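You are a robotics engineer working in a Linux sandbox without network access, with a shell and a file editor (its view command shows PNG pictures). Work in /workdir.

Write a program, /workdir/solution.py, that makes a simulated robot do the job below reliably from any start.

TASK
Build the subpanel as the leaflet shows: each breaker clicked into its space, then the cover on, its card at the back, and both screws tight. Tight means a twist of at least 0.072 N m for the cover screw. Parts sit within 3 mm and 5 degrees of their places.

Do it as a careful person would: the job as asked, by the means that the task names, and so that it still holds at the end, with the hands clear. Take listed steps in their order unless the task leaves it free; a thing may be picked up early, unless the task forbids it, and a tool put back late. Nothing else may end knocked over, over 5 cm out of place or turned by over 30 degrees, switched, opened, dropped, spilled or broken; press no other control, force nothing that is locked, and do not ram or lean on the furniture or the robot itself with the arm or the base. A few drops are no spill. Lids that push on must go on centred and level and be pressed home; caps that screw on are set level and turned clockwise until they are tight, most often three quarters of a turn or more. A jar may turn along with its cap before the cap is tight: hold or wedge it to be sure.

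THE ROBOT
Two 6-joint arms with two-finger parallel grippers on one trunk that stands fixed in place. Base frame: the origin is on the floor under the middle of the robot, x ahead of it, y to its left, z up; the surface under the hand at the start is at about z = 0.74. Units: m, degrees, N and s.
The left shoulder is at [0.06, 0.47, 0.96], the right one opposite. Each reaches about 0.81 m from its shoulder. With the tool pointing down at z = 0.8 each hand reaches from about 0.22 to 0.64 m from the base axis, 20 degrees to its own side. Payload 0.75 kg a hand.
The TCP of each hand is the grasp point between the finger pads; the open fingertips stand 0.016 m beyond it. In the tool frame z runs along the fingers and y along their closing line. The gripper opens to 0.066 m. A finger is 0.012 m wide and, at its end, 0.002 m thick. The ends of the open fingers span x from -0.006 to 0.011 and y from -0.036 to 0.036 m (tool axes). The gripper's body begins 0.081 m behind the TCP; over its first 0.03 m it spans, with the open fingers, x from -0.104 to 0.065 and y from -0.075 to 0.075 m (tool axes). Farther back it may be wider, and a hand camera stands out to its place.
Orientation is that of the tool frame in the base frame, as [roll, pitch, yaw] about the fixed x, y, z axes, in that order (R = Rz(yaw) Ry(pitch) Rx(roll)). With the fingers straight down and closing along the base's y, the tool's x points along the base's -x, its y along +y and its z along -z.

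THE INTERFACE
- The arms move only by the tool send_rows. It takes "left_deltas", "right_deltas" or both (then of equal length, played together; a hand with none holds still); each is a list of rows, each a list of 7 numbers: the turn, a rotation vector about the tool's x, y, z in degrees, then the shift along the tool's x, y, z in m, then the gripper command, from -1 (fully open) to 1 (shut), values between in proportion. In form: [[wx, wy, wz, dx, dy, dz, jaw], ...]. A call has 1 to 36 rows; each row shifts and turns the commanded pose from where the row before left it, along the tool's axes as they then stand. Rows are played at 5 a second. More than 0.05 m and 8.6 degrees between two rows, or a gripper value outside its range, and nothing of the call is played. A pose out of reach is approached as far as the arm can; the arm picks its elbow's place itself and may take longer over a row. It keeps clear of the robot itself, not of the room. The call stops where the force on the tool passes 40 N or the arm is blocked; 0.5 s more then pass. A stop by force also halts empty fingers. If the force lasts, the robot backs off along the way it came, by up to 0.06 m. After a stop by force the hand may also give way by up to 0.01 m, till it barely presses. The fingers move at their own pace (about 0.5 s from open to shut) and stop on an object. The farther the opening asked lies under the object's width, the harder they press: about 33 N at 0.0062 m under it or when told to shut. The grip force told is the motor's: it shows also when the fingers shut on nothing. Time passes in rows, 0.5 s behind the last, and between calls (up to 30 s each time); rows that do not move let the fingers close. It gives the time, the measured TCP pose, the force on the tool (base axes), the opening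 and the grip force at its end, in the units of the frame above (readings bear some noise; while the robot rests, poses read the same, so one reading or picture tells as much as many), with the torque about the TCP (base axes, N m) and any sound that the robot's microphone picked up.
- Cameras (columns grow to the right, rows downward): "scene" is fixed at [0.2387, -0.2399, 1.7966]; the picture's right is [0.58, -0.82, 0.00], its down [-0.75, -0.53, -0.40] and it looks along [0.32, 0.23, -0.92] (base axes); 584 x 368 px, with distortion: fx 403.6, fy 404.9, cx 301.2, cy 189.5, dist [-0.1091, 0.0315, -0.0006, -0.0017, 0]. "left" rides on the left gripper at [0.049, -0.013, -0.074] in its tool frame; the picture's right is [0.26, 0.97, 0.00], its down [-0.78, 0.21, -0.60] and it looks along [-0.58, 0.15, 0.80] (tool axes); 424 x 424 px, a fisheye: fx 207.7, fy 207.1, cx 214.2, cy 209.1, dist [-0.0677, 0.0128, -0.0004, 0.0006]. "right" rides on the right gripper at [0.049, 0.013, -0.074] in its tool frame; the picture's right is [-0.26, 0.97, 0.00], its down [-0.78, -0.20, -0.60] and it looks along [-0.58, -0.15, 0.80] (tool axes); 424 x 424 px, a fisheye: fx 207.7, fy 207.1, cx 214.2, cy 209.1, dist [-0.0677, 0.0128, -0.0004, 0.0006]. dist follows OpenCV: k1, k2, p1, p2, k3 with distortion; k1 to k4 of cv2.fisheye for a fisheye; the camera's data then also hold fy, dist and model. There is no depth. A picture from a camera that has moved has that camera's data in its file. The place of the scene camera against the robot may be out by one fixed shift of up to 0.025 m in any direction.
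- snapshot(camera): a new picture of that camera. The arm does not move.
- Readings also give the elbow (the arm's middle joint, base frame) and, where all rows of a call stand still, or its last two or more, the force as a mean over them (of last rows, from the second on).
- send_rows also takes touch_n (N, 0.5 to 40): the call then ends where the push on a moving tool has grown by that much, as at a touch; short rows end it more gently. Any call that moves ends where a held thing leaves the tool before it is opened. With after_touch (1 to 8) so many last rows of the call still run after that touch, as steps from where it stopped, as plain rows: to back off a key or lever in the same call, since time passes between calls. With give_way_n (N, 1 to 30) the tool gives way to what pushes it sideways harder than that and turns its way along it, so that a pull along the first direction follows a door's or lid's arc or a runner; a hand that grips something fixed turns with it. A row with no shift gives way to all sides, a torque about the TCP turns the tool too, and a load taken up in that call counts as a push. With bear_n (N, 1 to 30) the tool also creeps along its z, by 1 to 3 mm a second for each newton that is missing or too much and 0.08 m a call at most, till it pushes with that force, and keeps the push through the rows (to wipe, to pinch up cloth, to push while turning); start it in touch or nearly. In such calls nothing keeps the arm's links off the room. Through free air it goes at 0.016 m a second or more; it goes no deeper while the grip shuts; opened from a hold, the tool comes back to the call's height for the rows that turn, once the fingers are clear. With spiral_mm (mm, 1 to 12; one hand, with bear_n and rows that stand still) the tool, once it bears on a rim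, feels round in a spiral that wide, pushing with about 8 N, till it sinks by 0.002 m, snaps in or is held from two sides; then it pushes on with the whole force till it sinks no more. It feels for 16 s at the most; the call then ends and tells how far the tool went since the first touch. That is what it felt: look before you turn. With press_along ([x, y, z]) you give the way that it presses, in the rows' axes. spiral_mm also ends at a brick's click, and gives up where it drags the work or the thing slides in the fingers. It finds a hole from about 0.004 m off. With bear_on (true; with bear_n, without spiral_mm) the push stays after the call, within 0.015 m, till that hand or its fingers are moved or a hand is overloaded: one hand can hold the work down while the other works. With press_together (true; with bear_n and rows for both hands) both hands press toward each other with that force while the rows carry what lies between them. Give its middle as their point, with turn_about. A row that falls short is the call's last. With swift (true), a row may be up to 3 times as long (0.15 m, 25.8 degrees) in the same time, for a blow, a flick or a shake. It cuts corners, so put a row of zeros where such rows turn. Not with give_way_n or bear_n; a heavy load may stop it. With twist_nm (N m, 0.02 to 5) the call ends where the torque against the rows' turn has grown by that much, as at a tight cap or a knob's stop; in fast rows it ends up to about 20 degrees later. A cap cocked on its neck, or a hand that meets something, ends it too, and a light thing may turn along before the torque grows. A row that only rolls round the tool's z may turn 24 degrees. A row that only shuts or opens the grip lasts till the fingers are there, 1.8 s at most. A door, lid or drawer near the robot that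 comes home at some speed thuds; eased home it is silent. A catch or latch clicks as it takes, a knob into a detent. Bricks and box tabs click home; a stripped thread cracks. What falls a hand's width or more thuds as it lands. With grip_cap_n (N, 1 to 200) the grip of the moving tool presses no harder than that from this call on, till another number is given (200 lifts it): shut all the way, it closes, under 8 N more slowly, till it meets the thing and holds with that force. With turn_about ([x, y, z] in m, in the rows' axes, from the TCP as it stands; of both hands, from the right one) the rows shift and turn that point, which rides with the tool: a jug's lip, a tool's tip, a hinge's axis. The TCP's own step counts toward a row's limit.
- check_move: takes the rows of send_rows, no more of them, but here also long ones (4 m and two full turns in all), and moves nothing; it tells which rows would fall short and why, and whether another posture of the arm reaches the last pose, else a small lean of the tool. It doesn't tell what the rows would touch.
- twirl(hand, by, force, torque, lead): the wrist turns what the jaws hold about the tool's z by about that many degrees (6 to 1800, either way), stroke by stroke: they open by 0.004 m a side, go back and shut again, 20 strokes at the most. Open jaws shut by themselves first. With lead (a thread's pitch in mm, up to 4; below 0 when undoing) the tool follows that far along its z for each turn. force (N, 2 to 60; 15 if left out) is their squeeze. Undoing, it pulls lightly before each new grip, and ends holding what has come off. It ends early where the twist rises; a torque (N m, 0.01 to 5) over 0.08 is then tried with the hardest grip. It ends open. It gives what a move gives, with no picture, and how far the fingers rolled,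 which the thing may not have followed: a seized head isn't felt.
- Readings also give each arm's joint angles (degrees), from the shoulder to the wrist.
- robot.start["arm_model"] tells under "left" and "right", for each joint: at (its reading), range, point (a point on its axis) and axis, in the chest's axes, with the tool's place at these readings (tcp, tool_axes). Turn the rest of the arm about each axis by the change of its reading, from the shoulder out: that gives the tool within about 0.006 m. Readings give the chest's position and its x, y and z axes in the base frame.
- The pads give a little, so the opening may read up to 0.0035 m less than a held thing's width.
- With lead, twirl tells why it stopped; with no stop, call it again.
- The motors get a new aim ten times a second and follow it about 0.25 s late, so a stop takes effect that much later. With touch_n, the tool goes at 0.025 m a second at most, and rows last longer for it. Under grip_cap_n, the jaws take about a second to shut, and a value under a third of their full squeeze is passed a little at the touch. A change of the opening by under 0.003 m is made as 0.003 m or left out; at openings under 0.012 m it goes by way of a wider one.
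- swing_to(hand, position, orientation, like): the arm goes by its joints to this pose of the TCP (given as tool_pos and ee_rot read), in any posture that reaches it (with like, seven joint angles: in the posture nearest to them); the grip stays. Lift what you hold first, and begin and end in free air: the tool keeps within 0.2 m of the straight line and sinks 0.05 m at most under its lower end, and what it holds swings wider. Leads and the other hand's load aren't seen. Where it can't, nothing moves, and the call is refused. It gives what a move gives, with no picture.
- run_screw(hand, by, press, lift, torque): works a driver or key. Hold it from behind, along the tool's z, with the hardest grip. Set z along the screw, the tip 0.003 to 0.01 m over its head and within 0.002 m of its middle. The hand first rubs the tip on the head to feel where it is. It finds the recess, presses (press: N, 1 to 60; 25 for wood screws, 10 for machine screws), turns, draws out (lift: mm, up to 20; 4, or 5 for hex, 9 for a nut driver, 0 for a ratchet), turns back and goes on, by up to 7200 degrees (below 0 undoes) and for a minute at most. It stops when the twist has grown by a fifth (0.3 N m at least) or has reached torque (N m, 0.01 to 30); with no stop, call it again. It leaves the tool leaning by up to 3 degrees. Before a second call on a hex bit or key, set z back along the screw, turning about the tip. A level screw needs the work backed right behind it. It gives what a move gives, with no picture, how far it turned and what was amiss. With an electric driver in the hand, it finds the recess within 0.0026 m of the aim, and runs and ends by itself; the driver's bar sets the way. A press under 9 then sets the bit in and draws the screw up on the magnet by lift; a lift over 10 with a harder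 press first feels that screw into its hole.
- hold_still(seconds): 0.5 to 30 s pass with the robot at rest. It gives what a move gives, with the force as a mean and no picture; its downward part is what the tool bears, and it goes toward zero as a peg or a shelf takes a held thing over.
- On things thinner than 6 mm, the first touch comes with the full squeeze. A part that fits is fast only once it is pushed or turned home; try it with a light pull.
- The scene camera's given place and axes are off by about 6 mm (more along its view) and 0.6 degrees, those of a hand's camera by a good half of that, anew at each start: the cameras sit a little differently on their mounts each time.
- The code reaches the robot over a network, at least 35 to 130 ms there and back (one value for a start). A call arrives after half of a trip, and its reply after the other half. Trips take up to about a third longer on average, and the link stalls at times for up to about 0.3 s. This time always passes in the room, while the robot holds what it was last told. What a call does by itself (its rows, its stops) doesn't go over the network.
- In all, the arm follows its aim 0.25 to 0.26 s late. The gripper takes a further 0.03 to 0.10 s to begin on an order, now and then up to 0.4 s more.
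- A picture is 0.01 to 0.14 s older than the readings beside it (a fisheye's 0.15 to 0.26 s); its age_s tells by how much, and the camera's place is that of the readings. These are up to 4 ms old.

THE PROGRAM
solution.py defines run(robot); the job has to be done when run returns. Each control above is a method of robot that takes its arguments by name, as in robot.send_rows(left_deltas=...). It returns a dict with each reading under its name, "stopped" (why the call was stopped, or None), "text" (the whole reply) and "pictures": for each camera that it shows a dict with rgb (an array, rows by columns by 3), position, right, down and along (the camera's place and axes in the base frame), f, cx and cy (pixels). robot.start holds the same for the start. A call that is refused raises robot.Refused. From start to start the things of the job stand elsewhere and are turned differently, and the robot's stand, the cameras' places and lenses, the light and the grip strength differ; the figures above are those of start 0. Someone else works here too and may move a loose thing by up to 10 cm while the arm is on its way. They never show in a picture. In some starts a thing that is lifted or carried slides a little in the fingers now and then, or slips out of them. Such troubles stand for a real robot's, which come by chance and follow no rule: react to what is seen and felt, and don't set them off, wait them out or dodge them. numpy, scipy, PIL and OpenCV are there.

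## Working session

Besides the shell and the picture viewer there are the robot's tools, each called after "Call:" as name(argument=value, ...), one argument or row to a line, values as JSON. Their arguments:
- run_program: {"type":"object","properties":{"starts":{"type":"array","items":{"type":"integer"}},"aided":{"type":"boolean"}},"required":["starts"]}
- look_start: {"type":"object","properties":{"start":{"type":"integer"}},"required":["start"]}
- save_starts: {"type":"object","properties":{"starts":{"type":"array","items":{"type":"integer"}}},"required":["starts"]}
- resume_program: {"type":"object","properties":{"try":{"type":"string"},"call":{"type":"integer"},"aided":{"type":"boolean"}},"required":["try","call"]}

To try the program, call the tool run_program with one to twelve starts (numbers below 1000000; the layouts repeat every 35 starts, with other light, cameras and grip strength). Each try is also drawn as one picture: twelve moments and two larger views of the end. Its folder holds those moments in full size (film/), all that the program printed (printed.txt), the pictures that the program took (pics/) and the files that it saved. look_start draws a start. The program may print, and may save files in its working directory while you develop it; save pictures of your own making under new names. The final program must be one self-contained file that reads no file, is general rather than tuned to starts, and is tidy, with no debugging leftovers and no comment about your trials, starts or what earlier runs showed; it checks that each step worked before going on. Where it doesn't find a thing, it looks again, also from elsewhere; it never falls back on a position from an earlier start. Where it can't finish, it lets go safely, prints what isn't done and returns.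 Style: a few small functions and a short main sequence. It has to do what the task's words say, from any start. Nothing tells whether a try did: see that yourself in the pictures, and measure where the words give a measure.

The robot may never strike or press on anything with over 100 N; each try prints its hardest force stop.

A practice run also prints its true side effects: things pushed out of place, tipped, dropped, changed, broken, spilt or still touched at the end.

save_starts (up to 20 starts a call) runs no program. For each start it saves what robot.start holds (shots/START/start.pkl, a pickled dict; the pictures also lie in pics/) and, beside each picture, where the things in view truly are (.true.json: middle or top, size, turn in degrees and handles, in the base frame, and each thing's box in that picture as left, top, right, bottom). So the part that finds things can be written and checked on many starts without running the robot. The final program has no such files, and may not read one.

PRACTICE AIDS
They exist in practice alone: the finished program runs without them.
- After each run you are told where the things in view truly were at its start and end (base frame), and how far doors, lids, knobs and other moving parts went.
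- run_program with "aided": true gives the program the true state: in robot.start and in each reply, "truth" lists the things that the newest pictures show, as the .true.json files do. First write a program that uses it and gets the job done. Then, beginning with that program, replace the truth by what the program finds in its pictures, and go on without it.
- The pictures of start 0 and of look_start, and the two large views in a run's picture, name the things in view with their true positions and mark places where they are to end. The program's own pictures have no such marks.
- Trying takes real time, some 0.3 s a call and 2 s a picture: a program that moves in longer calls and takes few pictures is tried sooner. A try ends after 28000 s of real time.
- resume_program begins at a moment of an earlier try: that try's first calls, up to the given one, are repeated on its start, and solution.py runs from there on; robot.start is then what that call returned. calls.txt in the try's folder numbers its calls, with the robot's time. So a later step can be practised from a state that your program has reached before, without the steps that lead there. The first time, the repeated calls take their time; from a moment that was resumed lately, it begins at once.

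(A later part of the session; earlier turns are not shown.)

```bash
cd /workdir && cat src/l_screws.py src/m_driver.py src/n_main.py src/z_dev.py
```

```text
# ---------------------------------------------------------------- the screws

NARROW = 0.014
PITCH = 0.0008
STARTED, DOWN_AT = 800, 2700
TAPS = np.array([(0, 0), (0, 1.5), (0, -1.5), (0, 0)]) / 1000
RUBS = np.array([0, -1, -2, -3, -2, -1, 0, 1, 2, 3, 4, 3, 2, 1, 0, -1, -2, -3, -4, -2]) * 0.00055
WAG = np.outer(np.sin(np.radians([*range(30, 361, 30), 0, 0, 0])), ROLL)
UPRIGHT = (1000, 1000, 0, 0.3, 0.3, 0.1)


def over_hole(shop, grip, side):
    """A screw's frame in the box, tip on the cover's face, for which the right hand has room and leans across its arm."""
    arm, box, options = shop.right, shop.one("box"), []
    for yaw in range(0, 360, 5):
        M = box.pose @ hole(side) @ frame(rot(Z, yaw)) @ grip.frame
        if reaches(arm, lifted(M, 0.02), 5) and reaches(arm, lifted(M, -0.01), 5):
            room = hand_at(lifted(M, -0.009), NARROW).room(shop.named("box", "stand", "leaflet"), 0.002)
            options.append((-room, strain(arm, M) + 150 * abs(M[:2, 2] @ unit(M[:2, 3] - SHOULDER[arm.hand][:2])), yaw))
    if not options or min(options)[0] > 0.002:
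        raise Setback("the hand does not reach the screw hole")
    log("facing", min(options), arm.joints_for(box.pose @ hole(side) @ frame(rot(Z, min(options)[2])) @ grip.frame))
    return hole(side) @ frame(rot(Z, min(options)[2]))


def screw_grip(shop, screw, others, margin=0.003):
    """A grip from which the right hand's camera looks along the screw, or None."""
    grips = [grip for grip in (grips_for(screw) if upright(screw) else screw_grips(43))[1::2]
             if reaches(shop.right, screw.pose @ grip.frame, 1000 * margin) and can_grip(shop.right, screw, grip, others, margin)]
    return min(grips, key=lambda grip: strain(shop.right, screw.pose @ grip.frame), default=None)


def fetch_screw(shop):
    """A screw that lies fit to be taken, with the grip for it."""
    for _ in range(6):
        screws = shop.named("screw")
        for screw in screws:
            grip = screw_grip(shop, screw, shop.others(screw))
            if grip:
                return screw, grip
        if not (any(move(shop, screw, [None], screw_grip, home={"left": (0.5, 0), "right": (0.46, -0.42)}) for screw in screws)
                or any(make_room(shop, screw) for screw in screws) or any(shove(shop, screw) for screw in screws)):
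            break
    raise Setback("no screw can be taken")


def feel_in(arm, M, point):
    """Lowers a held screw till it bears lightly and rubs its tip over the hole, line by line; tells whether it went in."""
    arm.aim(M, (0.025, 0.016, 0.008), point, UPRIGHT)
    J, command, start, rubs, forces, T = arm.jacobian(point), arm.command.copy(), arm.q[0], list(RUBS), [], []
    onward, side = unit(M[:3, 2] * [1, 1, 0]), np.sign(J[:2, 0] @ M[:2, 2])
    for _ in range(50):
        height = gap(M @ point, arm.tool @ point)[2]
        bearing = forces[-1] - min(np.median(forces[:3]), 3) if height < 0.004 and forces else 0
        if height < -0.0042 and bearing < 2.5 or bearing > 7 or not rubs:
            break
        if bearing < 1.8 or height < -0.0035 and bearing < 4:
            command -= LIFT * np.clip(height / 4, 0.0006, 0.0015) / J[2, 1]
        else:
            goal = start + side * rubs.pop(0) / norm(J[:2, 0])
            command[0] = goal + 0.2 * np.sign(goal - arm.q[0]) + arm.bias[0]
        arm.send(command + (10 if height > -0.003 else 6) * WAG)
        forces.append(arm.force[2])
        at = 1000 * gap(M @ point, arm.tool @ point)[:3]
        T.append("%.1f,%.1f,%.1f/%.1f" % (at @ onward, at @ np.cross(Z, onward), at[2], forces[-1]))
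    log("  feel", *T, len(rubs))
    return height < -0.0042 and bearing < 2.5


def enter_screw(shop, side):
    arm, box, (screw, planned) = shop.right, shop.one("box"), fetch_screw(shop)
    grip = take(shop, arm, screw, planned)
    check_hold(arm, screw, planned)
    place, point = lifted(over_hole(shop, grip, side) @ grip.frame, -0.0022), inv(grip.frame)
    travel(shop, arm, lifted(box.pose @ place, 0.027), [(screw, grip)])
    sight_in(shop, arm, screw, grip)
    advance(arm, lifted(box.pose @ place, 0.014), 0.004)
    onward = unit((box.pose @ place)[:3, 2] * [1, 1, 0])
    for along, across in TAPS:
        sight_in(shop, arm, screw, grip)
        M = shift(*along * onward + across * np.cross(Z, onward)) @ box.pose @ place
        if feel_in(arm, M, point):
            arm.line(lifted(M, -0.0075), 0.001, free=False)
            let_go(arm, grip._replace(opening=NARROW + 0.002))
            note(shop, arm.look(), screw.at(box.pose @ hole(side) @ shift(0, 0, -0.011)), "entered")
            return shop.things.remove(screw)
        arm.dip(0.016 + gap(arm.tool, M)[2], point=point)
    raise Setback("the screw does not find its hole")


def twirl(arm, M):
    """Comes down on a screw's head, turns it clockwise and goes back; gives the angle, None if no head was felt."""
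    arm.settle(arm.above(M, arm.tool[2, 3] - M[2, 3]), 1.0, 3)
    arm.dip(M[2, 3] - arm.tool[2, 3])
    arm.settle(M, 0.8, 4)
    a = gap(M, arm.tool)[:3] * 1000
    start, angle, slack = arm.q[5], None, 0.0
    if abs(arm.grip(0) - 0.0075) < 0.002:
        arm.send([arm.command + ROLL * step for step in range(50, 301, 50)], twist_nm=0.09)
        angle = arm.q[5] - start
    log("twirl", a.round(1), arm.opening, angle and round(angle), (gap(M, arm.tool)[:3] * 1000).round(1), round(arm.twist, 2), (arm.reply["stopped"] or "")[30:60])
    arm.grip(NARROW)
    for _ in range(4):
        if arm.tool[2, 3] < M[2, 3] + 0.006:
            slack = arm.dip(M[2, 3] + 0.009 - arm.tool[2, 3], slack)
    arm.follow([arm.q + ROLL * back for back in np.linspace(0, arm.joints_for(M)[5] - arm.q[5], 8)[1:]])
    return angle


def run_down(shop, side, turned, enough):
    """Turns a screw on with the fingertips, at most till its head meets the cover; tells whether there was one in the hole."""
    arm, box, stops, misses = shop.right, shop.one("box"), 0, 0

    def over(height):
        return pointing(arm.hand, (box.pose @ hole(side))[:3, 3] + (TIP[2, 3] + height) * Z, roll=-150)
    arm.grip(NARROW)
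    travel(shop, arm, over(0.03))
    confirm(shop, arm.look(), box)
    advance(arm, over(0.013))
    while turned < enough and stops < (2 if turned > 1900 else 4) and misses < 4:
        confirm(shop, arm.look(), box)
        angle = twirl(arm, over(max(0.0013, 0.004 - PITCH * turned / 360 - 0.001 * misses)))
        if angle is None:
            misses += 1
        else:
            turned, stops = turned + angle, stops + (angle < 280)
    arm.line(over(0.04))
    note(shop, arm.look(), Thing("screw", SCREW, box.pose @ hole(side) @ shift(0, 0, -0.0185)), "run down", turned)
    return turned > STARTED or stops > 1


def start_screw(shop, side):
    """Gets a screw into one hole and a few turns down. One that is seen nowhere may stand in the hole already."""
    if not (missing(shop, ["screw"]) and run_down(shop, side, 0, STARTED)):
        enter_screw(shop, side)
        if not run_down(shop, side, 0, STARTED):
            raise Setback("the screw is not in its hole")
    shop.screws[side] = "started"
    shop.kit.remove(next(part for part in shop.kit if part.name == "screw"))


# ---------------------------------------------------------------- the screwdriver

POINT = -0.102 * Z
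PADS = shift(0.005, 0, 0.004)
DRIVING_Y = -0.185
STROKE = 170
BEARING = 7
TIGHT = 0.22
AIMS = np.array([(0, 0), (0, 0), (0, 2), (0, -2), (2, 0), (-2, 0)]) / 1000


def push_box(shop):
    """Pushes the closed box along by its left wall, till the right hand reaches both screws with the driver."""
    arm = shop.left
    for _ in range(4):
        box = shop.one("box")
        way = shift(0, DRIVING_Y - box.pose[1, 3], 0)
        if way[1, 3] > -0.025:
            return
        grip = min(pinches((0, 138.5, 35), rot(X, -50) @ -Z, X, 0, 66), key=lambda grip: strain(arm, box.pose @ grip.frame))
        clear_away(shop, [zone([box, box.at(box.pose @ way @ way), hand_at(backed(box.pose @ grip.frame, 0.035), OPEN)])])
        arm.grip(OPEN)
        travel(shop, arm, backed(box.pose @ grip.frame, 0.035))
        arm.line(box.pose @ way @ grip.frame, 0.006, free=False)
        log("pushed", gap(box.pose @ way @ grip.frame, arm.tool) * [1000, 1000, 1000, 1, 1, 1], arm.force)
        box.pose = box.pose @ shift(0, apply(inv(box.pose @ grip.frame), arm.tool[:3, 3]) @ grip.frame[1, :3], 0)
        arm.line(backed(arm.tool, 0.04), free=False)
        travel(shop, shop.right, next(vantages(shop.right, apply(box.pose, (0, 0, 0.07)), 0.22, shop.things)))
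        confirm(shop, shop.right.look(), box, SEEN_BEFORE * 2, AROUND)
    raise Setback("the box cannot be pushed along")


def driver_grip(shop, driver, others, margin=0.003):
    """A grip on the handle in which the right hand leans toward the driver's point, or None."""
    grips = [grip for tilt in (45, 35, 25) for toward in [rot(Y, -tilt) @ -X] for grip in sorted(
        pinches(63 * Z + 9 * toward, toward, Y, 32, 14), key=lambda grip: strain(shop.right, driver.pose @ grip.frame))]
    return next((grip for grip in grips if reaches(shop.right, driver.pose @ grip.frame, 1000 * margin)
                 and can_grip(shop.right, driver, grip, others, margin)), None)


def fetch_driver(shop):
    for _ in range(4):
        driver = shop.one("driver")
        grip = driver_grip(shop, driver, shop.others(driver))
        if grip:
            return driver, grip
        if not (move(shop, driver, [X], driver_grip, home={"left": (0.5, 0), "right": (0.45, -0.5)})
                or make_room(shop, driver) or fish_out(shop, driver) or shove(shop, driver)):
            break
    raise Setback("the screwdriver cannot be taken")


def swivelled(grip, degrees):
    """The grip once the thing has turned about the fingers' closing line."""
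    return grip._replace(frame=grip.frame @ PADS @ frame(rot(Y, -degrees)) @ inv(PADS))


def point_at(place, R, grip):
    """The tool frame, turned by R, that has the held driver's point at a place."""
    return frame(R, place - R @ apply(inv(grip.frame), POINT))


def straighten(shop, driver, grip):
    """Swivels the held driver against the box's end wall till its point is on the hand's axis; gives the new grip."""
    arm, box, (x, _, z) = shop.right, shop.one("box"), apply(inv(grip.frame), POINT)
    R, wall = box.pose[:3, :3] @ rot(Z, -90 * np.sign(x)) @ DOWN, apply(box.pose, (0, -0.141, 0.045))
    grips = [swivelled(grip, angle) for angle in np.linspace(0, -heading((z, x)), int(abs(x) / 0.005) + 2)]
    travel(shop, arm, point_at(wall - 0.025 * box.pose[:3, 1], R, grip), [(driver, grip)])
    check_hold(arm, driver, grip)
    arm.carried, arm.swivelled = [(driver, grips[-1])], True
    path = between(arm.tool, point_at(wall, R, grip), 0.005) + [point_at(wall, R, grip) for grip in grips]
    arm.follow([arm.joints_for(M) for M in path], free=False)
    arm.line(shift(*-0.04 * box.pose[:3, 1]) @ arm.tool, free=False)
    return grips[-1]


def black_point(view, guess):
    """Where, level with a guess, the driver's black point shows against the bench."""
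    places = guess + grid(-0.025, 0.025, -0.025, 0.025, 0.0004, 0).reshape(-1, 3)
    side, light = unit(np.cross(Z, guess - view.camera[:3, 3])), view.tones[..., 0].copy()

    def shade(across, heights):
        offsets = [(a * side + z * Z) / 1000 for a, z in itertools.product(across, heights)]
        return sample(light, view.pixels(places[:, None] + offsets)).mean(1)
    contrast = np.min([shade([0], (-5, -7)), shade([5], (0, 4)), shade([-5], (0, 4))], axis=0) - shade((-1, 0, 1), (1, 3, 5))
    near = norm(places - places[contrast.argmax()], axis=1) < 0.005
    return np.average(places[near], axis=0, weights=np.maximum(contrast[near] - 0.7 * contrast.max(), 1e-9))


def watch_point(shop, driver, grip, spot):
    """The circle that the left camera sees the driver's point run as the wrist rolls: its radius and its height."""
    arm, length = shop.right, apply(inv(grip.frame), POINT)[2]
    shown = [pointing("right", spot + length * Z, roll=roll) for roll in (135, 45, -45, -135)]
    around = shop.others(driver) + [hand_at(M, arm.opening) for M in shown]
    M = next((M for M in vantages(shop.left, spot + 0.02 * Z, 0.15, around) if hand_at(M, OPEN).middle[1] > spot[1] + 0.06), None)
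    if M is None:
        return None
    travel(shop, shop.left, M)
    shop.left.parked = True
    travel(shop, arm, shown[0], [(driver, grip)])
    turns, offsets = [], []
    for M in shown:
        arm.line(M, 0.027)
        arm.rest()
        check_hold(arm, driver, grip)
        axis, view = apply(arm.tool, length * Z), shop.left.look()
        turns += list(np.c_[arm.tool[:2, :2], np.eye(2)])
        offsets += list((black_point(view, axis) - axis)[:2])
        note(shop, view, driver.at(arm.tool @ inv(grip.frame)), "side")
    park(shop, arm)
    park(shop, shop.left)
    circle, sight_line = np.linalg.lstsq(turns, offsets, rcond=None)[0], axis - view.camera[:3, 3]
    longer = circle[2:] @ sight_line[:2] * sight_line[2] / (sight_line[:2] @ sight_line[:2])
    log("circle", circle * 1000, (turns @ circle - offsets) * 1000, "length", length * 1000, longer * 1000, sight_line, arm.opening)
    return np.r_[circle[:2], length + longer] if abs(turns @ circle - offsets).max() < 0.002 else None


def find_point(shop, driver, grip):
    """The grip on the driver, with its point measured and near the hand's axis."""
    for x, y in ((0.16, 0.03), (0.17, -0.01), (0.15, 0.06)) * 2:
        if abs(apply(inv(grip.frame), POINT)[0]) > 0.012:
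            grip = straighten(shop, driver, grip)
        before, point = apply(inv(grip.frame), POINT), watch_point(shop, driver, grip, apply(shop.one("box").pose, (x, y, 0.035)))
        if point is not None:
            R = Rotation.align_vectors([PADS[:3, 3] - point], [Z])[0].as_matrix()
            grip = grip._replace(frame=shift(*POINT) @ inv(frame(R, point)))
            if abs(point[0]) < 0.012 and abs(point - before)[2] < 0.006:
                return grip
    raise Setback("the screwdriver's point is not seen")


class Driving:
    """The held driver upright over a screw. Only the shoulder raises and lowers it, so that its point keeps its way."""

    def __init__(self, shop, driver, grip, side):
        self.arm, self.driver, self.grip, self.slack, self.touched = shop.right, driver, grip, np.zeros(6), False
        self.point, self.head = inv(grip.frame) @ shift(*POINT), shop.one("box").pose @ hole(side)
        self.yaw = min(range(0, 360, 3), key=lambda yaw: abs(self.arm.joints_for(self.over(0.02, yaw=yaw))[5] + STROKE / 2))
        travel(shop, self.arm, self.over(0.03, yaw=self.yaw), [(driver, grip)])
        driver.pose = self.arm.tool @ inv(grip.frame)
        confirm(shop, self.arm.look(), shop.one("box"))
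        self.head = shop.one("box").pose @ hole(side) @ shift(0, 0, 0.003)

    def over(self, height, offset=(0, 0), yaw=0):
        return self.head @ frame(rot(Z, yaw), (*offset, height)) @ inv(self.point)

    @property
    def height(self):
        return (self.arm.tool @ self.point)[2, 3] - self.head[2, 3]

    def bear(self, angle, place=None):
        """Bears down while it turns the driver clockwise with its point kept at a place."""
        arm, J = self.arm, self.arm.jacobian(self.point)
        path = np.linspace(arm.q, arm.q + ROLL * angle, int(abs(angle) / 8) + 2)[1:]
        path[:, 1] -= COMPLIANCE[1] * BEARING * np.degrees(J[2, 1])
        for q in path if angle else ():
            M = forward(arm.hand, q * (1 - LIFT) + arm.q * LIFT + arm.error[:6]) @ self.point
            q[[0, 4]] += np.linalg.solve(J[:2, [0, 4]], place - M[:2, 3])
        arm.follow(path, self.slack, free=False)
        check_hold(arm, self.driver, self.grip)

    def touch(self):
        """Lowers the point till it stays put, and takes that for the height of the head."""
        heights = [1, 1, 1, self.height]
        while len(heights) < 20 and -0.012 < heights[-1] < heights[-4] - 0.001:
            if heights[-1] > max(0.005, heights[-2] - 0.001):
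                self.slack = self.slack + 0.12 * LIFT
            self.bear(0)
            heights.append(self.height)
        log("  set", (np.array(heights[3:]) * 1000).round(1), (((self.arm.tool @ self.point)[:2, 3] - self.head[:2, 3]) * 1000).round(1), self.arm.force)
        self.head, self.touched = lifted(self.head, max(self.height, 0) if self.touched else self.height), True

    def tighten(self, offset):
        """Sets the point on the head, turns it and draws it out; tells whether the screw got tight."""
        arm, twists, T = self.arm, [0, 0], []
        self.slack = arm.aim(self.over(0, offset, self.yaw), (0.028, 0.018, 0.008 if self.touched else 0.012), self.point, UPRIGHT)
        self.touch()
        start, place = arm.q[5], (arm.tool @ self.point)[:2, 3]
        while len(twists) < 30 and arm.q[5] - start < STROKE + 40 * (twists[-1] > 0.08) and min(twists[-2:]) < TIGHT:
            self.bear(25 if twists[-1] < 0.08 else 5, place)
            twists.append(arm.twist)
            T.append(f"{arm.q[5] - start:.0f}:{arm.twist:.2f}/{self.height * 1000:.1f}")
        for _ in range(5):
            if arm.twist > 0.09:
                self.bear(-2.5, place)
        log("  turn", *T, "unwound", round(arm.q[5] - start), round(arm.twist, 2), arm.opening, arm.force, (((arm.tool @ self.point)[:2, 3] - place) * 1000).round(1))
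        arm.dip(0.02 - self.height, point=self.point)
        return min(twists[-2:]) > TIGHT


def lay_down(shop, arm, driver, grip, place):
    """Sets the swivelled driver's point on the bench and lowers the hand till the grip is as it was at first."""
    M, side, now = place.pose @ grip.frame, np.sign(apply(inv(grip.frame), POINT)[0]), arm.carried[0][1]
    spot = apply(place.pose, POINT) * [1, 1, 0] + BENCH * Z
    path = [point_at(spot, M[:3, :3], swivelled(now, side * angle)) for angle in range(-6, 90, 2)]
    path = [F for F in path if F[2, 3] > M[2, 3] + 0.001]
    travel(shop, arm, lifted(path[0], 0.02), arm.carried)
    arm.follow([arm.joints_for(F) for F in between(arm.tool, path[0], 0.005) + path], free=False)
    log("laid", gap(path[-1], arm.tool) * [1000, 1000, 1000, 1, 1, 1], arm.force)
    let_go(arm, grip)
    driver.pose = place.pose
    confirm(shop, arm.look(), driver, 2 * SEEN_BEFORE, AROUND)


def tighten_screws(shop):
    driver, grip = fetch_driver(shop)
    take(shop, shop.right, driver, grip)
    for side in (1, -1) * 3:
        if shop.screws[side] != "tight":
            grip = find_point(shop, driver, grip)
            work = Driving(shop, driver, grip, side)
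            if any(work.tighten(offset) for offset in AIMS):
                shop.screws[side] = "tight"
    set_down(shop)
    for side in shop.screws:
        if shop.screws[side] != "tight":
            shop.screws[side] = "loose"
            shop.kit.append(Thing("screw", SCREW, np.eye(4)))
    if "loose" in shop.screws.values():
        raise Setback("a screw does not get tight")


def screw_cover(shop):
    push_box(shop)
    for side in shop.screws:
        if shop.screws[side] == "loose":
            start_screw(shop, side)
            checkpoint(shop, f"in{side}")
    for side in reversed(shop.screws):
        if shop.screws[side] == "started":
            run_down(shop, side, STARTED, DOWN_AT)
            shop.screws[side] = "down"
    checkpoint(shop, "down")
    tighten_screws(shop)


# ---------------------------------------------------------------- the job

KIT = ("box", "cover", "leaflet", "driver", "screw", "screw", *[colour for colour, _ in ORDER])
STEPS = [*[(f"the {colour} breaker at space {int(space)}", insert_breaker, colour, space) for colour, space in ORDER],
         ("the cover", put_cover_on), ("the screws", screw_cover)]


def run(robot):
    shop = Workshop(robot, KIT)
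    for number, (_, step, *arguments) in enumerate(STEPS):
        if not persist(shop, step, *arguments):
            print("not done:", ", ".join(what for what, *_ in STEPS[number:]))
            break
        checkpoint(shop, number)
    for arm in shop.arms:
        park(shop, arm)


# ---- development only
def note(*a): pass
def log(*a): pass
def checkpoint(*a): pass
def keep(*a): pass
```

```bash
cd /workdir && grep -h -A1 "feel" runs/051_start54/log.txt | cut -c1-900 | head -20; echo; grep -h -A1 "feel" runs/051_start{79,80,88}/log.txt | cut -c1-600 | head -30
```

```text
[384 813s]   feel -1.3,-2.1,5.1/1.4 -0.5,-1.7,3.4/1.2 -0.0,-0.5,2.8/1.1 -0.1,-0.4,1.9/1.2 0.1,0.0,1.6/1.2 0.4,0.4,1.0/1.3 0.1,0.8,0.2/0.8 0.5,0.8,-0.4/1.1 0.5,1.1,-1.0/0.8 0.9,1.0,-1.3/2.3 1.2,1.4,-1.3/2.9 1.2,1.2,-1.5/4.0 1.7,1.0,-1.6/1.9 2.3,0.9,-1.5/5.2 1.3,1.4,-1.5/5.0 0.4,1.7,-1.5/3.9 -0.0,1.8,-1.6/2.5 -0.2,1.5,-1.7/4.9 1.2,1.1,-1.9/4.8 1.1,1.3,-2.0/3.2 2.7,1.2,-2.2/6.1 2.5,1.4,-2.3/2.3 2.6,1.0,-2.5/5.1 4.2,1.4,-2.8/4.4 3.8,1.7,-2.7/2.0 3.8,1.5,-2.9/5.7 5.4,2.0,-3.4/1.8 5.5,2.1,-3.5/5.8 5.0,2.1,-3.5/2.0 4.9,1.8,-3.4/5.2 4.5,2.1,-3.5/3.2 4.4,1.9,-3.6/6.1 3.8,2.1,-4.0/4.3 3.8,2.2,-4.1/5.6 3.7,1.9,-4.2/4.3 3.4,2.1,-4.4/6.0 3.1,2.3,-4.4/6.0 2.7,2.1,-4.5/6.6 2.2,1.6,-4.5/6.1 1.8,1.6,-4.6/5.0 1.6,1.8,-4.8/6.5 3.4,2.0,-5.2/4.4 0
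[385 813s] TRIAL -1 0 False calls 46 z -5.6 true [(15, 825)] 0.0077
--
[423 925s]   feel 0.9,-1.0,3.8/0.8 0.9,-0.8,3.3/1.0 1.1,-0.1,2.3/0.9 1.2,0.1,1.8/1.1 1.4,0.1,1.5/0.9 1.9,0.4,0.6/1.0 2.0,0.5,0.3/1.1 2.4,1.3,-1.0/0.5 2.1,1.5,-1.2/1.1 2.2,1.7,-1.5/0.6 2.8,1.9,-1.6/1.0 2.8,1.7,-2.6/1.2 2.8,2.1,-2.9/1.2 2.9,2.7,-3.3/2.2 3.0,2.6,-3.4/2.2 3.3,2.5,-3.5/3.4 2.9,2.7,-3.3/2.8 2.8,2.7,-3.3/4.5 2.3,2.8,-3.3/4.3 1.4,2.8,-3.3/4.6 1.4,2.7,-3.4/4.6 3.1,2.8,-3.6/4.1 3.3,2.6,-3.7/3.6 3.8,2.6,-3.7/5.0 3.1,2.7,-3.8/4.8 2.9,2.8,-4.0/6.2 4.4,3.0,-4.6/5.2 3.2,3.8,-6.0/1.8 11
[425 927s] TRIAL -1 1 True calls 38 z -5.4 true [(36, 828)] 0.0024
--
[703 1550s]   feel 0.2,-2.2,5.2/0.2 0.4,-1.7,4.9/1.1 0.5,-1.0,2.8/1.2 1.1,-0.8,2.4/0.7 1.1,-0.2,2.0/0.8 1.1,-0.1,1.4/1.6 1.5,0.1,1.1/1.0 1.5,0.6,-0.0/0.4 1.5,0.6,-0.5/1.4 1.7,0.6,-0.4/1.2 2.0,0.6,-0.5/1.7 2.0,-0.1,-1.0/2.7 2.2,-0.2,-1.3/2.8 1.9,0.3,-2.1/2.2 2.2,0.8,-3.5/0.8 2.4,1.1,-3.5/0.8 2.4,1.0,-4.2/0.9 2.5,1.0,-4.4/0.7 20
[705 1553s] TRIAL -1 0 True calls 24 z -7.8 true [(3, 818)] 0.0079
--
[791 1797s]   feel -1.2,-1.8,4.6/1.1 -1.4,-1.1,2.7/1.0 -1.5,-0.9,2.4/1.4 -1.2,-0.5,2.4/0.7 -1.2,-0.3,1.5/0.7 -1.0,-0.3,1.1/0.8 -0.9,-0.2,1.0/1.4 -0.4,-0.1,-0.3/1.3 -0.3,0.3,-0.8/1.0 0.1,1.0,-0.7/1.2 0.1,1.1,-0.8/3.0 1.9,1.1,-0.9/3.2 0.5,0.8,-0.8/2.0 0.5,0.9,-0.9/2.9 0.2,0.9,-1.0/3.6 0.0,0.7,-1.0/3.5 1.0,0.5,-1.1/5.3 1.3,0.8,-1.2/3.0 2.0,0.2,-1.6/3.1 1.7,0.3,-1.6/4.3 3.4,0.9,-1.5/1.2 3.4,1.2,-1.5/3.8 3.0,0.9,-1.7/4.2 4.3,1.4,-2.1/3.4 3.2,0.9,-2.1/2.4 2.9,1.3,-2.2/2.0 2.9,1.1,-2.4/2.1 2.9,1.3,-2.5/5.8 3.6,1.3,-2.7/5.2 3.2,1.6,-2.7/1.8 2.8,1.5,-2.8/4.1 2.4,1.3,-2.9/5.0 1.8,1.4,-3.3/2.8 1.8,1.7,-3.3/4.7 1.5,1.5,-3.5/5.7 0.8,1.6,-3.5/4.2 0.7,1.7,-3.6/4.7 0.6,1.7,-3.8/6.2 0.6,1.9,-3.9/3.6 0.7,1.7,-3.8/6.8 2.0,1.5,-3.9/8.6 0
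[792 1797s] REAL False [(2, 825)]
--
[835 1936s]   feel -1.2,-2.1,6.6/1.0 -1.1,-0.8,4.7/1.1 -0.4,-0.2,3.5/1.2 -0.2,-0.0,2.9/0.7 -0.3,0.7,2.1/1.1 -0.3,1.1,1.7/1.1 0.1,0.9,1.5/1.4 0.4,1.0,0.5/1.1 0.2,1.8,-0.5/1.4 0.5,1.9,-0.6/1.0 0.8,2.0,-1.2/1.0 0.8,2.3,-1.5/1.2 1.0,2.2,-1.8/1.2 1.1,2.1,-1.9/3.3 2.3,2.5,-2.0/3.9 1.2,2.8,-1.9/3.1 0.6,2.7,-2.0/3.2 -0.5,2.5,-2.0/2.8 -0.6,2.4,-1.9/3.9 1.7,2.8,-2.2/4.2 1.4,2.8,-2.1/4.3 2.8,2.7,-2.1/2.7 3.1,3.0,-2.2/4.1 2.6,2.7,-2.2/5.3 4.2,2.7,-2.5/3.9 4.2,2.8,-2.6/4.2 4.9,3.2,-2.8/3.7 3.9,3.3,-3.1/3.2 3.2,2.9,-3.1/4.8 2.7,3.2,-3.1/4.0 2.3,3.3,-3.3/3.3 1.6,3.0,-3.3/5.1 1.3,3.4,-3.4/2.3 1.2,3.4,-3.5/3.4 0.8,3.6,-3.8/2.9 0.6,3.5,-4.1/5.9 1.5,3.6,-4.2/3.6 2
[836 1936s] REAL True [(15, 827)]

[617 1282s]   feel -0.5,-1.1,4.2/0.6 0.1,-1.3,3.5/1.2 -0.2,-0.4,2.8/0.8 -0.2,-0.3,2.0/1.0 0.0,-0.8,1.4/1.1 0.1,-0.7,0.6/1.5 0.1,-0.5,-0.0/1.3 0.5,0.3,-0.3/0.9 1.0,-0.0,-1.0/1.1 1.0,1.1,-1.1/1.0 0.9,1.2,-1.8/1.0 0.6,1.1,-2.3/1.2 1.1,0.3,-2.7/3.6 -0.4,0.3,-3.1/1.6 -0.1,0.5,-3.0/1.7 -0.0,0.3,-4.1/0.8 0.3,0.5,-4.7/1.6 19
[618 1282s] REAL True [(1, 822)]
--
[744 1577s]   feel 0.9,-0.8,2.8/0.8 0.9,-1.5,2.9/0.7 0.5,-1.3,2.0/0.8 0.7,-1.5,1.6/1.5 1.0,-0.6,1.8/2.1 1.1,-1.1,1.8/2.8 -2.2,-1.1,0.5/1.2 -2.4,-0.3,-1.2/1.0 -2.5,0.1,-1.6/0.7 -2.5,0.4,-2.1/1.2 -2.4,-0.2,-3.1/1.1 -2.4,0.2,-3.4/1.3 -2.4,0.2,-3.7/1.2 -2.4,0.3,-3.9/1.3 -2.2,0.4,-5.0/1.3 19
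[745 1577s] REAL True [(2, 820)]
--
[466 949s]   feel -0.7,-2.2,5.0/1.6 -0.7,-1.5,3.4/1.1 -0.4,-1.5,2.4/1.7 -0.3,-1.2,2.1/1.8 -0.4,-0.6,1.8/1.9 0.0,-0.1,0.3/1.6 -0.2,0.1,-0.1/0.9 0.1,0.3,-0.2/1.0 0.2,0.8,-0.5/1.2 0.6,0.6,-1.1/2.4 0.8,0.8,-1.1/2.5 0.9,0.8,-1.3/2.8 1.3,0.6,-2.3/2.5 0.9,0.8,-2.7/1.5 0.7,0.8,-3.5/1.5 0.8,0.9,-3.9/1.5 0.9,0.9,-4.3/1.6 20
[467 949s] REAL True [(4, 821)]
--
[595 1252s]   feel -0.5,-1.1,4.5/1.0 -0.2,0.1,2.6/1.2 0.1,-0.4,1.5/2.3 -0.0,0.1,1.2/1.3 -0.1,-0.4,0.8/0.5 -0.2,-0.3,0.3/1.1 0.2,-0.2,0.1/2.3 0.5,-0.5,-0.0/2.3 0.8,0.0,0.1/4.3 0.8,0.3,0.0/4.1 -1.6,-0.5,-0.5/2.8 -1.7,-0.6,-0.9/3.2 -0.8,-0.1,-1.0/2.4 -1.1,-0.4,-1.6/0.8 -1.1,-0.0,-2.0/1.5 -1.1,0.4,-2.8/1.6 -0.8,0.3,-3.8/0.9 -0.6,0.5,-3.8/0.2 -0.4,0.5,-4.4/1.9 17
[596 1252s] REAL True [(9, 821), (0, 812)]
--
[324 709s]   feel -0.5,2.0,5.9/1.4 -0.4,1.0,3.8/1.2 0.5,0.3,3.3/1.7 0.4,0.3,2.5/1.0 0.3,-0.4,2.1/1.2 0.5,-0.5,1.3/1.2 0.5,-0.6,0.5/1.3 0.3,-0.5,0.1/1.3 0.7,-0.5,-0.3/1.5 0.6,-0.8,-1.0/1.1 0.8,-1.1,-1.5/1.1 0.7,-1.2,-1.9/1.7 0.8,-1.3,-2.6/1.8 0.8,-1.4,-3.0/1.0 1.1,-1.3,-3.8/1.1 1.0,-1.3,-4.2/1.9 20
[326 712s] TRIAL -1 0 True calls 22 z -8.4 true [(2, 815)] 0.0077
--
[389 876s]   feel -1.5,-0.8,4.5/1.3 -1.7,-0.5,3.2/1.6 -1.4,-0.5,2.8/1.3 -1.0,0.1,2.5/1.9 -1.2,0.8,0.9/1.0 -1.2,0.5,0.7/1.5 -1.1,0.8,0.3/2.1 -0.5,1.4,-0.5/2.1 -0.4,1.5,-0.8/2.4 -0.4,1.9,-1.9/1.4 -0.1,1.8,-2.1/1.1 -0.0,1.9,-2.6/1.4 0.1,2.0,-2.9/1.2 -0.1,2.4,-3.6/1.6 0.0,2.5,-4.0/1.6 0.1,2.3,-5.1/1.1 20
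[390 876s] REAL True [(1, 820)]
--
[514 1180s]   feel 0.0,-0.8,3.8/1.4 0.6,0.2,2.4/1.1 1.0,0.4,2.0/1.0 1.0,-0.0,1.8/2.3 1.3,-0.5,1.9/3.0 -1.1,0.4,1.4/1.1 -1.2,0.4,0.7/1.4 -1.2,0.4,0.3/1.2 -1.4,0.9,-0.7/1.4 -1.3,1.1,-1.0/1.3 -1.6,1.0,-1.4/1.6 -1.6,1.2,-2.0/1.1 -1.6,1.1,-2.5/1.0 -1.7,1.2,-3.4/1.3 -1.7,1.1,-4.0/1.6 -1.7,1.2,-4.4/1.2 19
[515 1180s] REAL True [(1, 821), (0, 812)]
```

```bash
cd /workdir && cat src/f_find.py src/f_hunt.py
```

```text
# ---------------------------------------------------------------- finding things

# For each paint: its usual tone, the spread of that, and how much warmer it looks in the shade.
LOOKS = {"wood": (5.0, 0.98, 0.17, 0.6, 0.17, 0.08, 0.4), "pine": (5.1, 1.24, 0.17, 0.3, 0.07, 0.05, 0.6),
         "dark": (4.1, 0.2, 0.04, 0.5, 0.22, 0.1, 0), "white": (5.45, 0.27, 0.09, 0.35, 0.2, 0.08, 0),
         "steel": (5.0, 0.05, 0.06, 0.55, 0.2, 0.08, 0), "floor": (4.4, 0.25, 0.07, 0.6, 0.22, 0.1, 0),
         "black": (3.6, 0.25, 0.03, 0.45, 0.3, 0.12, 0), "metal": (4.7, 0.5, 0.09, 0.8, 0.25, 0.1, 0.5),
         "copper": (4.2, 1.1, 0.0, 0.6, 0.5, 0.15, 0), "orange": (4.75, 2.2, 0.1, 0.7, 0.5, 0.17, 0),
         "red": (4.5, 1.7, -0.62, 0.9, 0.6, 0.22, 0), "blue": (4.6, -1.2, -0.05, 0.9, 0.5, 0.12, 0),
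         "yellow": (4.8, 2.1, 0.68, 0.9, 0.7, 0.22, 0), "green": (4.5, -0.05, 0.88, 0.8, 0.35, 0.33, 0)}
LOOK = np.array([LOOKS[name] for name in PAINTS], np.float32)
UPS = {"driver": [X], **{colour: [Z, -Y, Y, X, -X] for colour in COLOURS}}


def likeness(tones, paint):
    """How well tones fit a paint, from 0 to 1."""
    miss = tones - LOOK[paint, :3]
    miss[..., 1] += LOOK[paint, 6] * miss[..., 0]
    miss /= LOOK[paint, 3:6]
    return np.minimum(1, np.exp(0.5 - 0.5 * np.einsum("...c,...c", miss, miss)))


def sight(view, points):
    """How well a view shows upward faces at these points."""
    away = view.camera[:3, 3] - points
    square = np.einsum("...c,...c", away, away)
    return sample(view.clear, view.pixels(points)) * np.maximum(away[..., 2], 0) ** 4 / square ** 3


def resting(thing, spot, yaw, up=None):
    """The thing on the bench at a spot, turned by `yaw`; `up` is the direction in its own frame that points up."""
    R = thing.pose[:3, :3] if up is None else Rotation.align_vectors([Z], [up])[0].as_matrix()
    placed = thing.at(frame(rot(Z, yaw) @ R))
    return placed.at(shift(*(spot - placed.middle)[:2], BENCH - placed.lowest) @ placed.pose)


def top_side(thing):
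    """Where that side of a thing points which would be on top if it came to rest."""
    return max((thing.pose[:3, :3] @ up for up in UPS.get(thing.name, [Z])), key=Z.dot)


def astray(thing):
    """Whether a thing lies on or against another, and not flat on the bench."""
    return thing.lowest > BENCH + 0.003 or top_side(thing)[2] < 0.998


def probes(thing, cell):
    """For each paint that shows from above, points that have it; the wood right around the thing counts too."""
    reach = thing.solid.radius + 5 * cell
    points = grid(-reach, reach, -reach, reach, cell / 2, 1.2)
    depth, paint = thing.solid.cast(apply(inv(thing.pose), points.reshape(-1, 3)), -thing.pose[2:3, :3])
    height, paint = (1.2 - depth).reshape(points.shape[:2]), paint.reshape(points.shape[:2])
    low = abs(height - BENCH) < 0.09
    away = cv2.distanceTransform(np.uint8(~low), cv2.DIST_L2, 3)
    paint = np.where(low, paint, np.where((away > 3) & (away < 8) & np.isinf(height), PAINT["wood"], HIDDEN))
    points[..., 2] = np.where(low, height, BENCH)
    groups = {}
    for number in np.unique(paint[paint < HIDDEN]):
        inner = cv2.erode(np.uint8(paint == number), np.ones((3, 3)))
        if inner.sum() >= 4:
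            groups[number] = np.random.default_rng(0).permutation(points[inner > 0])[:36 if inner.sum() > 99 else 8]
    return groups


class Scan:
    """Maps of the paints that several views show at each height over a part of the bench."""

    def __init__(self, views, area, cell):
        self.views, self.cell, self.points = views, cell, grid(*area, cell).astype(np.float32)
        self.level = functools.lru_cache(None)(self.level)

    def level(self, number):
        points = self.points + np.float32(1.5 * self.cell * number * Z)
        maps, total = np.zeros((HIDDEN,) + points.shape[:2], np.float32), np.full(points.shape[:2], 0.1)
        for view in self.views:
            weight = sight(view, points)
            seen = weight > 0.3
            if seen.any():
                tones = sample(view.tones, view.pixels(points))[seen]
                maps[:, seen] += likeness(tones, np.arange(HIDDEN)[:, None]) * weight[seen]
                total[seen] += weight[seen]
        return np.float32(maps / total)

    def candidates(self, sought):
        """The likely poses of a thing, best first."""
        found, (rows, columns, _) = [], self.points.shape
        for up in UPS.get(sought.name, [Z]):
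            thing = resting(sought, np.zeros(3), 0, up)
            groups, pad = probes(thing, self.cell), int(thing.solid.radius / self.cell) + 8
            padded = functools.lru_cache(None)(lambda level, paint: np.pad(self.level(level)[paint], pad))
            best, angle = np.zeros((2, rows, columns), np.float32)
            limit = 45 if thing.name in ("box", "leaflet") else 180
            for yaw in np.arange(-limit, limit, min(15, 130 * self.cell / thing.solid.radius)):
                score = np.ones_like(best)
                for paint, points in groups.items():
                    cells = np.round((points @ rot(Z, yaw).T - BENCH * Z) / self.cell / [1, 1, 1.5]).astype(int)
                    score *= 0.05 + sum(padded(k, paint)[pad + i:pad + i + rows, pad + j:pad + j + columns]
                                        for i, j, k in cells) / len(cells)
                angle[score > best], best = yaw, np.maximum(best, score)
            for i, j in np.argwhere((best == cv2.dilate(best, np.ones((9, 9)))) & (best > 0.15 ** len(groups))):
                found.append((best[i, j] ** (1 / len(groups)), self.points[i, j], angle[i, j], thing))
        return (resting(thing, spot, yaw) for _, spot, yaw, thing in sorted(found, key=lambda hit: -hit[0]))


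def agreement(thing, views, others):
    """How well the views show each of the thing's paints where it should be, from 0 to 1."""
    points, total, weight = apply(thing.pose, thing.solid.inner), np.zeros(HIDDEN + 1), np.zeros(HIDDEN + 1)
    for view in views:
        away = points - view.camera[:3, 3]
        _, paint, owner = trace(view, unit(away), [thing] + [other for other in others if other is not thing])
        own = (owner == 0) & (paint < HIDDEN)
        if own.any():
            near = 1 / norm(away[own], axis=1) ** 3
            np.add.at(total, paint[own], near * likeness(sample(view.tones, view.pixels(points[own])), paint[own]))
            np.add.at(weight, paint[own], near)
    shown = weight > 0.01 * weight.sum()
    return np.average(total[shown] / weight[shown], weights=weight[shown] ** 0.25) if shown.any() else 0.0


def best_views(thing, views, count=6):
    points = apply(thing.pose, thing.solid.inner)
    return sorted(views, key=lambda view: -sight(view, points).mean())[:count]


def from_above(views, points, measure, sharpness=1):
    """A map of some measure of the tones that the views show at these points."""
    points, total, weight = np.float32(points), 0, 0.1 ** sharpness
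    for view in views:
        seen = sight(view, points)[..., None] ** sharpness
        total, weight = total + seen * measure(sample(view.tones, view.pixels(points))), weight + seen
    return np.float32(total / weight)


def fit(thing, views, others, **options):
    """Refines a thing's pose and tells how well it then matches the views, from 0 to 1."""
    return refine(thing, views, others, **options) * agreement(thing, views, others)


def covered(point, things, margin=0.008):
    return any((abs(apply(inv(thing.pose), point) - thing.solid.middle) < thing.solid.half + margin).all()
               for thing in things)


def find_things(views, sought, before):
    """As many as it can of the sought things, where these views show them. Box and leaflet may be hidden where they were."""
    scan, found = Scan(views, AREA, 0.004), []
    for group in (["box"], ["cover"], ["leaflet"], COLOURS, ["driver"]):
        missing = [thing.name for thing in sought if thing.name in group]
        options = [thing.at(thing.pose) for thing in before if thing.name in missing and not astray(thing)]
        for name, thing in {thing.name: thing for thing in sought if thing.name in group}.items():
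            if name == "leaflet":
                options += itertools.islice((option for option in scan.candidates(thing) if option.room(found) > 0), 10)
            else:
                options += itertools.islice(scan.candidates(thing), 3 * missing.count(name) + 2)
        options = [option for option in options if not covered(option.middle, found)]
        reach = (24, 12, 4) if "leaflet" in group else (10, 4)
        scores = [fit(option, best_views(option, views), found, reach=reach) for option in options]
        for k in np.argsort(scores)[::-1]:
            if scores[k] > 0.2 and options[k].name in missing and not covered(options[k].middle, found):
                found.append(options[k])
                missing.remove(options[k].name)
        found += [thing for thing in before if thing.name in missing and thing.name in ("box", "leaflet")]
    for thing in found:
        refine(thing, best_views(thing, views), found, reach=(4, 3))
    return found


def find_holder(views, things, area, cell=0.0015):
    """The screws' wooden holder: a dark hole with the four edges of a block around it."""
    points = grid(*area, cell, BENCH + 0.019)
    tones = from_above(views, points, lambda tones: tones, 2)
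    ring = cv2.circle(np.zeros((9, 9), np.uint8), (4, 4), 4, 1)
    dots = (cv2.erode(tones[..., 0], ring) - tones[..., 0]) * (cv2.blur(tones[..., 1], (9, 9)) > 0.6)
    run = np.linspace(-0.8, 0.8, 15)[:, None]
    sides = np.array([[(HOLDER.half + out) * (a * X + b * Y + run * (b * X + a * Y)) for out in (-0.002, 0.002)]
                      for a, b in ((1, 0), (-1, 0), (0, 1), (0, -1))])
    best = (0.1, [])
    for i, j in np.argwhere((dots == cv2.dilate(dots, np.ones((9, 9)))) & (dots > 0.3)):
        for yaw in range(0, 360, 3) if not covered(points[i, j], things) else ():
            pose = frame(rot(Z, yaw), points[i, j]) @ shift(0, 0.02, -0.019)
            seen = sample(tones, (apply(pose, sides) - points[0, 0])[..., 1::-1] / cell)
            edges = np.prod(norm(np.median(seen[:, 0] - seen[:, 1], axis=1), axis=1) + 0.02) ** 0.25
            best = max(best, (edges * dots[i, j], [Thing("holder", HOLDER, pose)]), key=lambda hit: hit[0])
    return best[1]


def find_screws(views, things, area, cell=0.00125):
    """Whatever may be a screw, the likeliest first: grey bars on the bench and grey heads over the holder's holes."""
    def greyness(tones):
        return np.clip(3.65 - 0.3 * tones[..., :1] - 2 * tones[..., 1:2], 0, 1)
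    points, offsets = grid(*area, cell, BENCH + 0.003), grid(*[-18 * cell, 18.5 * cell] * 2, cell)
    level = from_above(views, points, greyness)[..., 0]
    best, angle = np.zeros((2,) + level.shape, np.float32)
    for yaw in range(0, 180, 10):
        local, score = (offsets @ rot(Z, yaw))[..., :2], 1
        beyond = abs(local) - [0.01, 0.0025]
        for axis, sign in itertools.product((0, 1), (1, -1)):
            band = (sign * local[..., axis] >= 0) & (beyond[..., 1 - axis] < 0)
            inner, outer = (band & (abs(beyond[..., axis] - at) < 0.004) for at in (-0.004, 0.006))
            score = np.minimum(score, cv2.filter2D(level, -1, np.float32(inner / inner.sum() - outer / outer.sum())))
        angle[score > best], best = yaw, np.maximum(best, score)
    found = [(best[i, j], resting(Thing("screw", SCREW, frame(rot(Y, 82))), points[i, j], angle[i, j]))
             for i, j in np.argwhere((best == cv2.dilate(best, np.ones((15, 15)))) & (best > 0.22))
             if not covered(points[i, j], things, 0.005)]
    for holder, side in itertools.product([thing for thing in things if thing.name == "holder"], (1, -1)):
        screw = Thing("screw", SCREW, holder.pose @ shift(0, 0.02 * side, 0.009))
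        found.append((from_above(views, apply(screw.pose, SCREW.inner[40:]), greyness).mean() - 0.3, screw))
    return [screw for _, screw in sorted(found, key=lambda hit: -hit[0])]


def upright(thing):
    return thing.pose[2, 2] > 0.9


def on_cover(screw):
    return screw.lowest > BENCH + 0.03


def as_metal(view):
    """A view that shows nothing but how metallic each pixel looks."""
    plain = copy.copy(view)
    plain.tones = TONES[PAINT["wood"]] + view.metal[..., None] * (TONES[PAINT["metal"]] - TONES[PAINT["wood"]])
    return plain


def over_steel(view, box):
    """A view in which metal is whatever shows fine contrast where the bare cover or one of its holes should be."""
    pixels = np.stack(np.meshgrid(*[np.arange(0.5, n, 2) for n in view.rgb.shape[1::-1]]), -1)
    rays = view.rays(pixels).reshape(-1, 3)
    depth, paint, _ = trace(view, rays, [box])
    from_hole = norm(abs(apply(inv(box.pose), view.camera[:3, 3] + depth[:, None] * rays)) - hole(1)[:3, 3], axis=1)
    steel = np.uint8((paint == PAINT["steel"]) | (paint < HIDDEN) & (from_hole < 0.005)).reshape(pixels.shape[:2])
    steel = np.float32(cv2.resize(cv2.erode(steel, np.ones((3, 3))), view.rgb.shape[1::-1]))
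    light, plain = view.tones[..., 0] * steel, copy.copy(view)
    light += (1 - steel) * cv2.blur(light, (21, 21)) / (cv2.blur(steel, (21, 21)) + 1e-6)
    fine = cv2.GaussianBlur(light, (0, 0), 0.8) - cv2.medianBlur(np.uint8(40 * light), 15) / 40
    plain.metal = np.float32(np.where(steel, np.clip((cv2.GaussianBlur(abs(fine), (0, 0), 1) - 0.04) / 0.12, 0, 1), 0.3))
    return plain


def fit_screw(screw, views, others, turns):
    """Moves a screw, turned by one of these angles, onto the metal in the views; tells how well it then matches."""
    def cover(pose, own, moves):
        return np.mean([sample(view.metal, view.pixels(apply(pose, own) + moves)).mean(1) for view in views], axis=0)
    ends = [] if upright(screw) else [np.array([0.003 * Y, -0.003 * Y, 0 * Y]) + z * Z for z in (-0.006, 0.029)]
    for span, yaws in ((0.003 if upright(screw) else 0.008, [0] if upright(screw) else turns), (0.0012, range(-8, 9, 2))):
        moves, best = grid(*[-span, 1.01 * span] * 2, span / 6, 0).reshape(-1, 1, 3), (-1, None)
        for yaw in yaws:
            pose = shift(*screw.middle) @ frame(rot(Z, yaw)) @ shift(*-screw.middle) @ screw.pose
            share = cover(pose, SCREW_FILL, moves) - 0.5 * sum(cover(pose, end, moves) for end in ends)
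            best = max(best, (share.max(), shift(*moves[share.argmax(), 0]) @ pose), key=lambda hit: hit[0])
        screw.pose = best[1]
    if on_cover(screw):
        return min(cover(screw.pose, SCREW_FILL[SCREW_FILL[:, 2] // 0.0075 == third], np.zeros((1, 1, 3)))[0] for third in range(3))
    refine(screw, [as_metal(view) for view in views], others, LYING, reach=(3, 2))
    return best[0]


def find_on_cover(views, box, side):
    """The screw lying near one of the cover's holes that fits the views best, and how well it does."""
    views, lying = [over_steel(view, box) for view in views], resting(Thing("screw", SCREW, frame(rot(Y, 82))), np.zeros(3), 0)
    screws = [lying.at(box.pose @ hole(side) @ shift(*spot) @ lying.pose)
              for spot in grid(-0.06, 0.062, -0.012, 0.013, 0.012, -BENCH - 0.0005).reshape(-1, 3)]
    return max(((fit_screw(screw, views, [box], range(0, 360, 15)) * (screw.room([box]) > -0.006), screw) for screw in screws),
               key=lambda hit: hit[0])


# ---------------------------------------------------------------- finding a part that lies anyhow

FREE = np.array([0.006, 0.006, 0.006, 8, 8, 8])
BEARINGS = unit(np.array([v for v in itertools.product(range(-2, 3), repeat=3) if np.abs(v).max() == 2], float))


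class Surprise:
    """What a view shows that the known things don't explain: for each paint, the log odds that a pixel has it instead."""

    def __init__(self, view, things):
        pixels = np.stack(np.meshgrid(*[np.arange(1.0, n, 3) for n in view.rgb.shape[1::-1]]), -1)
        depth, paint, owner = (a.reshape(pixels.shape[:2]) for a in trace(view, view.rays(pixels).reshape(-1, 3), things))
        known = (paint < HIDDEN) & ~np.isin(owner, [k for k, thing in enumerate(things) if thing.name == "leaflet"])
        fits = np.log(0.1 + likeness(sample(view.tones, pixels)[..., None, :], np.arange(HIDDEN)))
        nearby = cv2.dilate(np.uint8(paint[..., None] == np.arange(HIDDEN)), np.ones((3, 3)))
        self.odds = (fits - np.where(nearby, fits, -2.3).max(-1, keepdims=True)) * known[..., None]
        self.view, self.depth = view, depth * known

    def at(self, points, paints):
        """The odds for these paints at these points, weighted by how large they show."""
        u, v = np.moveaxis(np.clip(self.view.pixels(points) / 3, 0, np.array(self.depth.shape[::-1]) - 1).astype(int), -1, 0)
        away = norm(points - self.view.camera[:3, 3], axis=-1)
        return self.odds[v, u, paints] * (away < self.depth[v, u] + 0.004) / (away ** 2 + 0.01)


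@functools.lru_cache(None)
def aspects(solid):
    """For each bearing, points of a solid that show from there, their paints and the area that they cover."""
    screen, found = grid(*[-solid.radius, solid.radius] * 2, solid.radius / 30, 2 * solid.radius).reshape(-1, 3), []
    for bearing in BEARINGS:
        origins = solid.middle + Rotation.align_vectors([bearing], [Z])[0].apply(screen)
        depth, paint = solid.cast(origins, -bearing[None])
        hits = np.flatnonzero(np.isfinite(depth))
        some = hits[np.linspace(0, len(hits) - 1, 89).astype(int)]
        found.append((origins[some] - depth[some, None] * bearing, paint[some], len(hits)))
    return [np.array(column) for column in zip(*found)]


def evidence(solid, turns, middles, surprises):
    """How much better each of these poses of a solid explains the views."""
    (points, paints, areas), R, total = aspects(solid), turns.as_matrix(), 0
    for surprise in surprises:
        k = (np.einsum("ni,nij->nj", surprise.view.camera[:3, 3] - middles, R) @ BEARINGS.T).argmax(1)
        shown = (points[k] - solid.middle) @ R.transpose(0, 2, 1) + middles[:, None]
        total = total + areas[k] * surprise.at(shown, paints[k]).mean(1)
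    return total


def guesses(solid, surprises, cells, chance, count=2000):
    """Random poses of a solid, each with a point of one of its paints in a cell where the views agree on that paint."""
    points, paints, _ = aspects(solid)
    for paint in np.unique(paints):
        votes = sum(np.clip(surprise.at(cells, paint), -10, 20) for surprise in surprises)
        anchors = cells[np.argsort(-votes)[(600 * chance.random(count) ** 3).astype(int)]]
        turns = Rotation.random(count, chance)
        yield turns, anchors - turns.apply(chance.choice(points[paints == paint], count) - solid.middle)


def search(part, views, things, spot, cell=0.005):
    """The pose near a spot, clear of the known things, in which a part explains the views best; and how well it fits."""
    chance, solid, surprises = np.random.default_rng(), part.solid, [Surprise(view, things) for view in views]
    area = np.repeat(spot[:2], 2) + [-0.17, 0.17] * 2
    cells = np.stack([grid(*area, cell, height) for height in BENCH + cell * np.arange(-1, 32)], 2)
    taken = (cells[..., 2] < BENCH) | np.array([np.any([thing.solid.distance(apply(inv(thing.pose), row.reshape(-1, 3))) < 0
                                                        for thing in things], 0) for row in cells]).reshape(cells.shape[:3])

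    def rated(turns, middles):
        inner = (solid.inner[::3] - solid.middle) @ turns.as_matrix().transpose(0, 2, 1) + middles[:, None]
        index = np.clip(np.round((inner - cells[0, 0, 0]) / cell).astype(int), 0, np.array(taken.shape) - 1)
        clash = taken[tuple(np.moveaxis(index, -1, 0))].mean(1) + (part.name == "cover") * (turns.apply(Z)[:, 2] < 0.3)
        return (evidence(solid, turns, middles, surprises) + 2e4) * np.exp(-3 * clash)
    turns, middles = zip(*guesses(solid, surprises, cells[~taken], chance))
    turns, middles = Rotation.concatenate(turns), np.vstack(middles)
    scores = rated(turns, middles)
    for count, size in zip(np.geomspace(300, 6, 36).astype(int), np.geomspace(0.4, 0.04, 36)):
        parents = np.argsort(-scores)[:count].repeat(1 + 900 // count).reshape(count, -1)
        steps = size * chance.normal(size=parents.shape + (6,)) * chance.random(parents.shape + (1,))
        steps[:, 0] = 0
        turns = Rotation.from_rotvec(steps.reshape(-1, 6)[:, 3:]) * turns[parents.ravel()]
        middles = middles[parents.ravel()] + 0.03 * steps.reshape(-1, 6)[:, :3]
        scores = rated(turns, middles)
        best = scores.reshape(count, -1).argmax(1) + parents.shape[1] * np.arange(count)
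        turns, middles, scores = turns[best], middles[best], scores[best]
    options = [part.at(frame(R, middle - R @ solid.middle)) for R, middle in zip(turns.as_matrix(), middles)]
    log("search", scores.round())
    match, best = max(((fit(option, views, things, loose=FREE), option) for option in options), key=lambda hit: hit[0])
    if part.name == "driver":
        best.pose = best.pose @ frame(rot(Z, heading(best.pose[2])))
    flat = resting(best.at(frame(Rotation.align_vectors([Z], [top_side(best)])[0].as_matrix()) @ best.pose), best.middle, 0)
    return match, flat if fit(flat, views, things) > 0.9 * match else best
```

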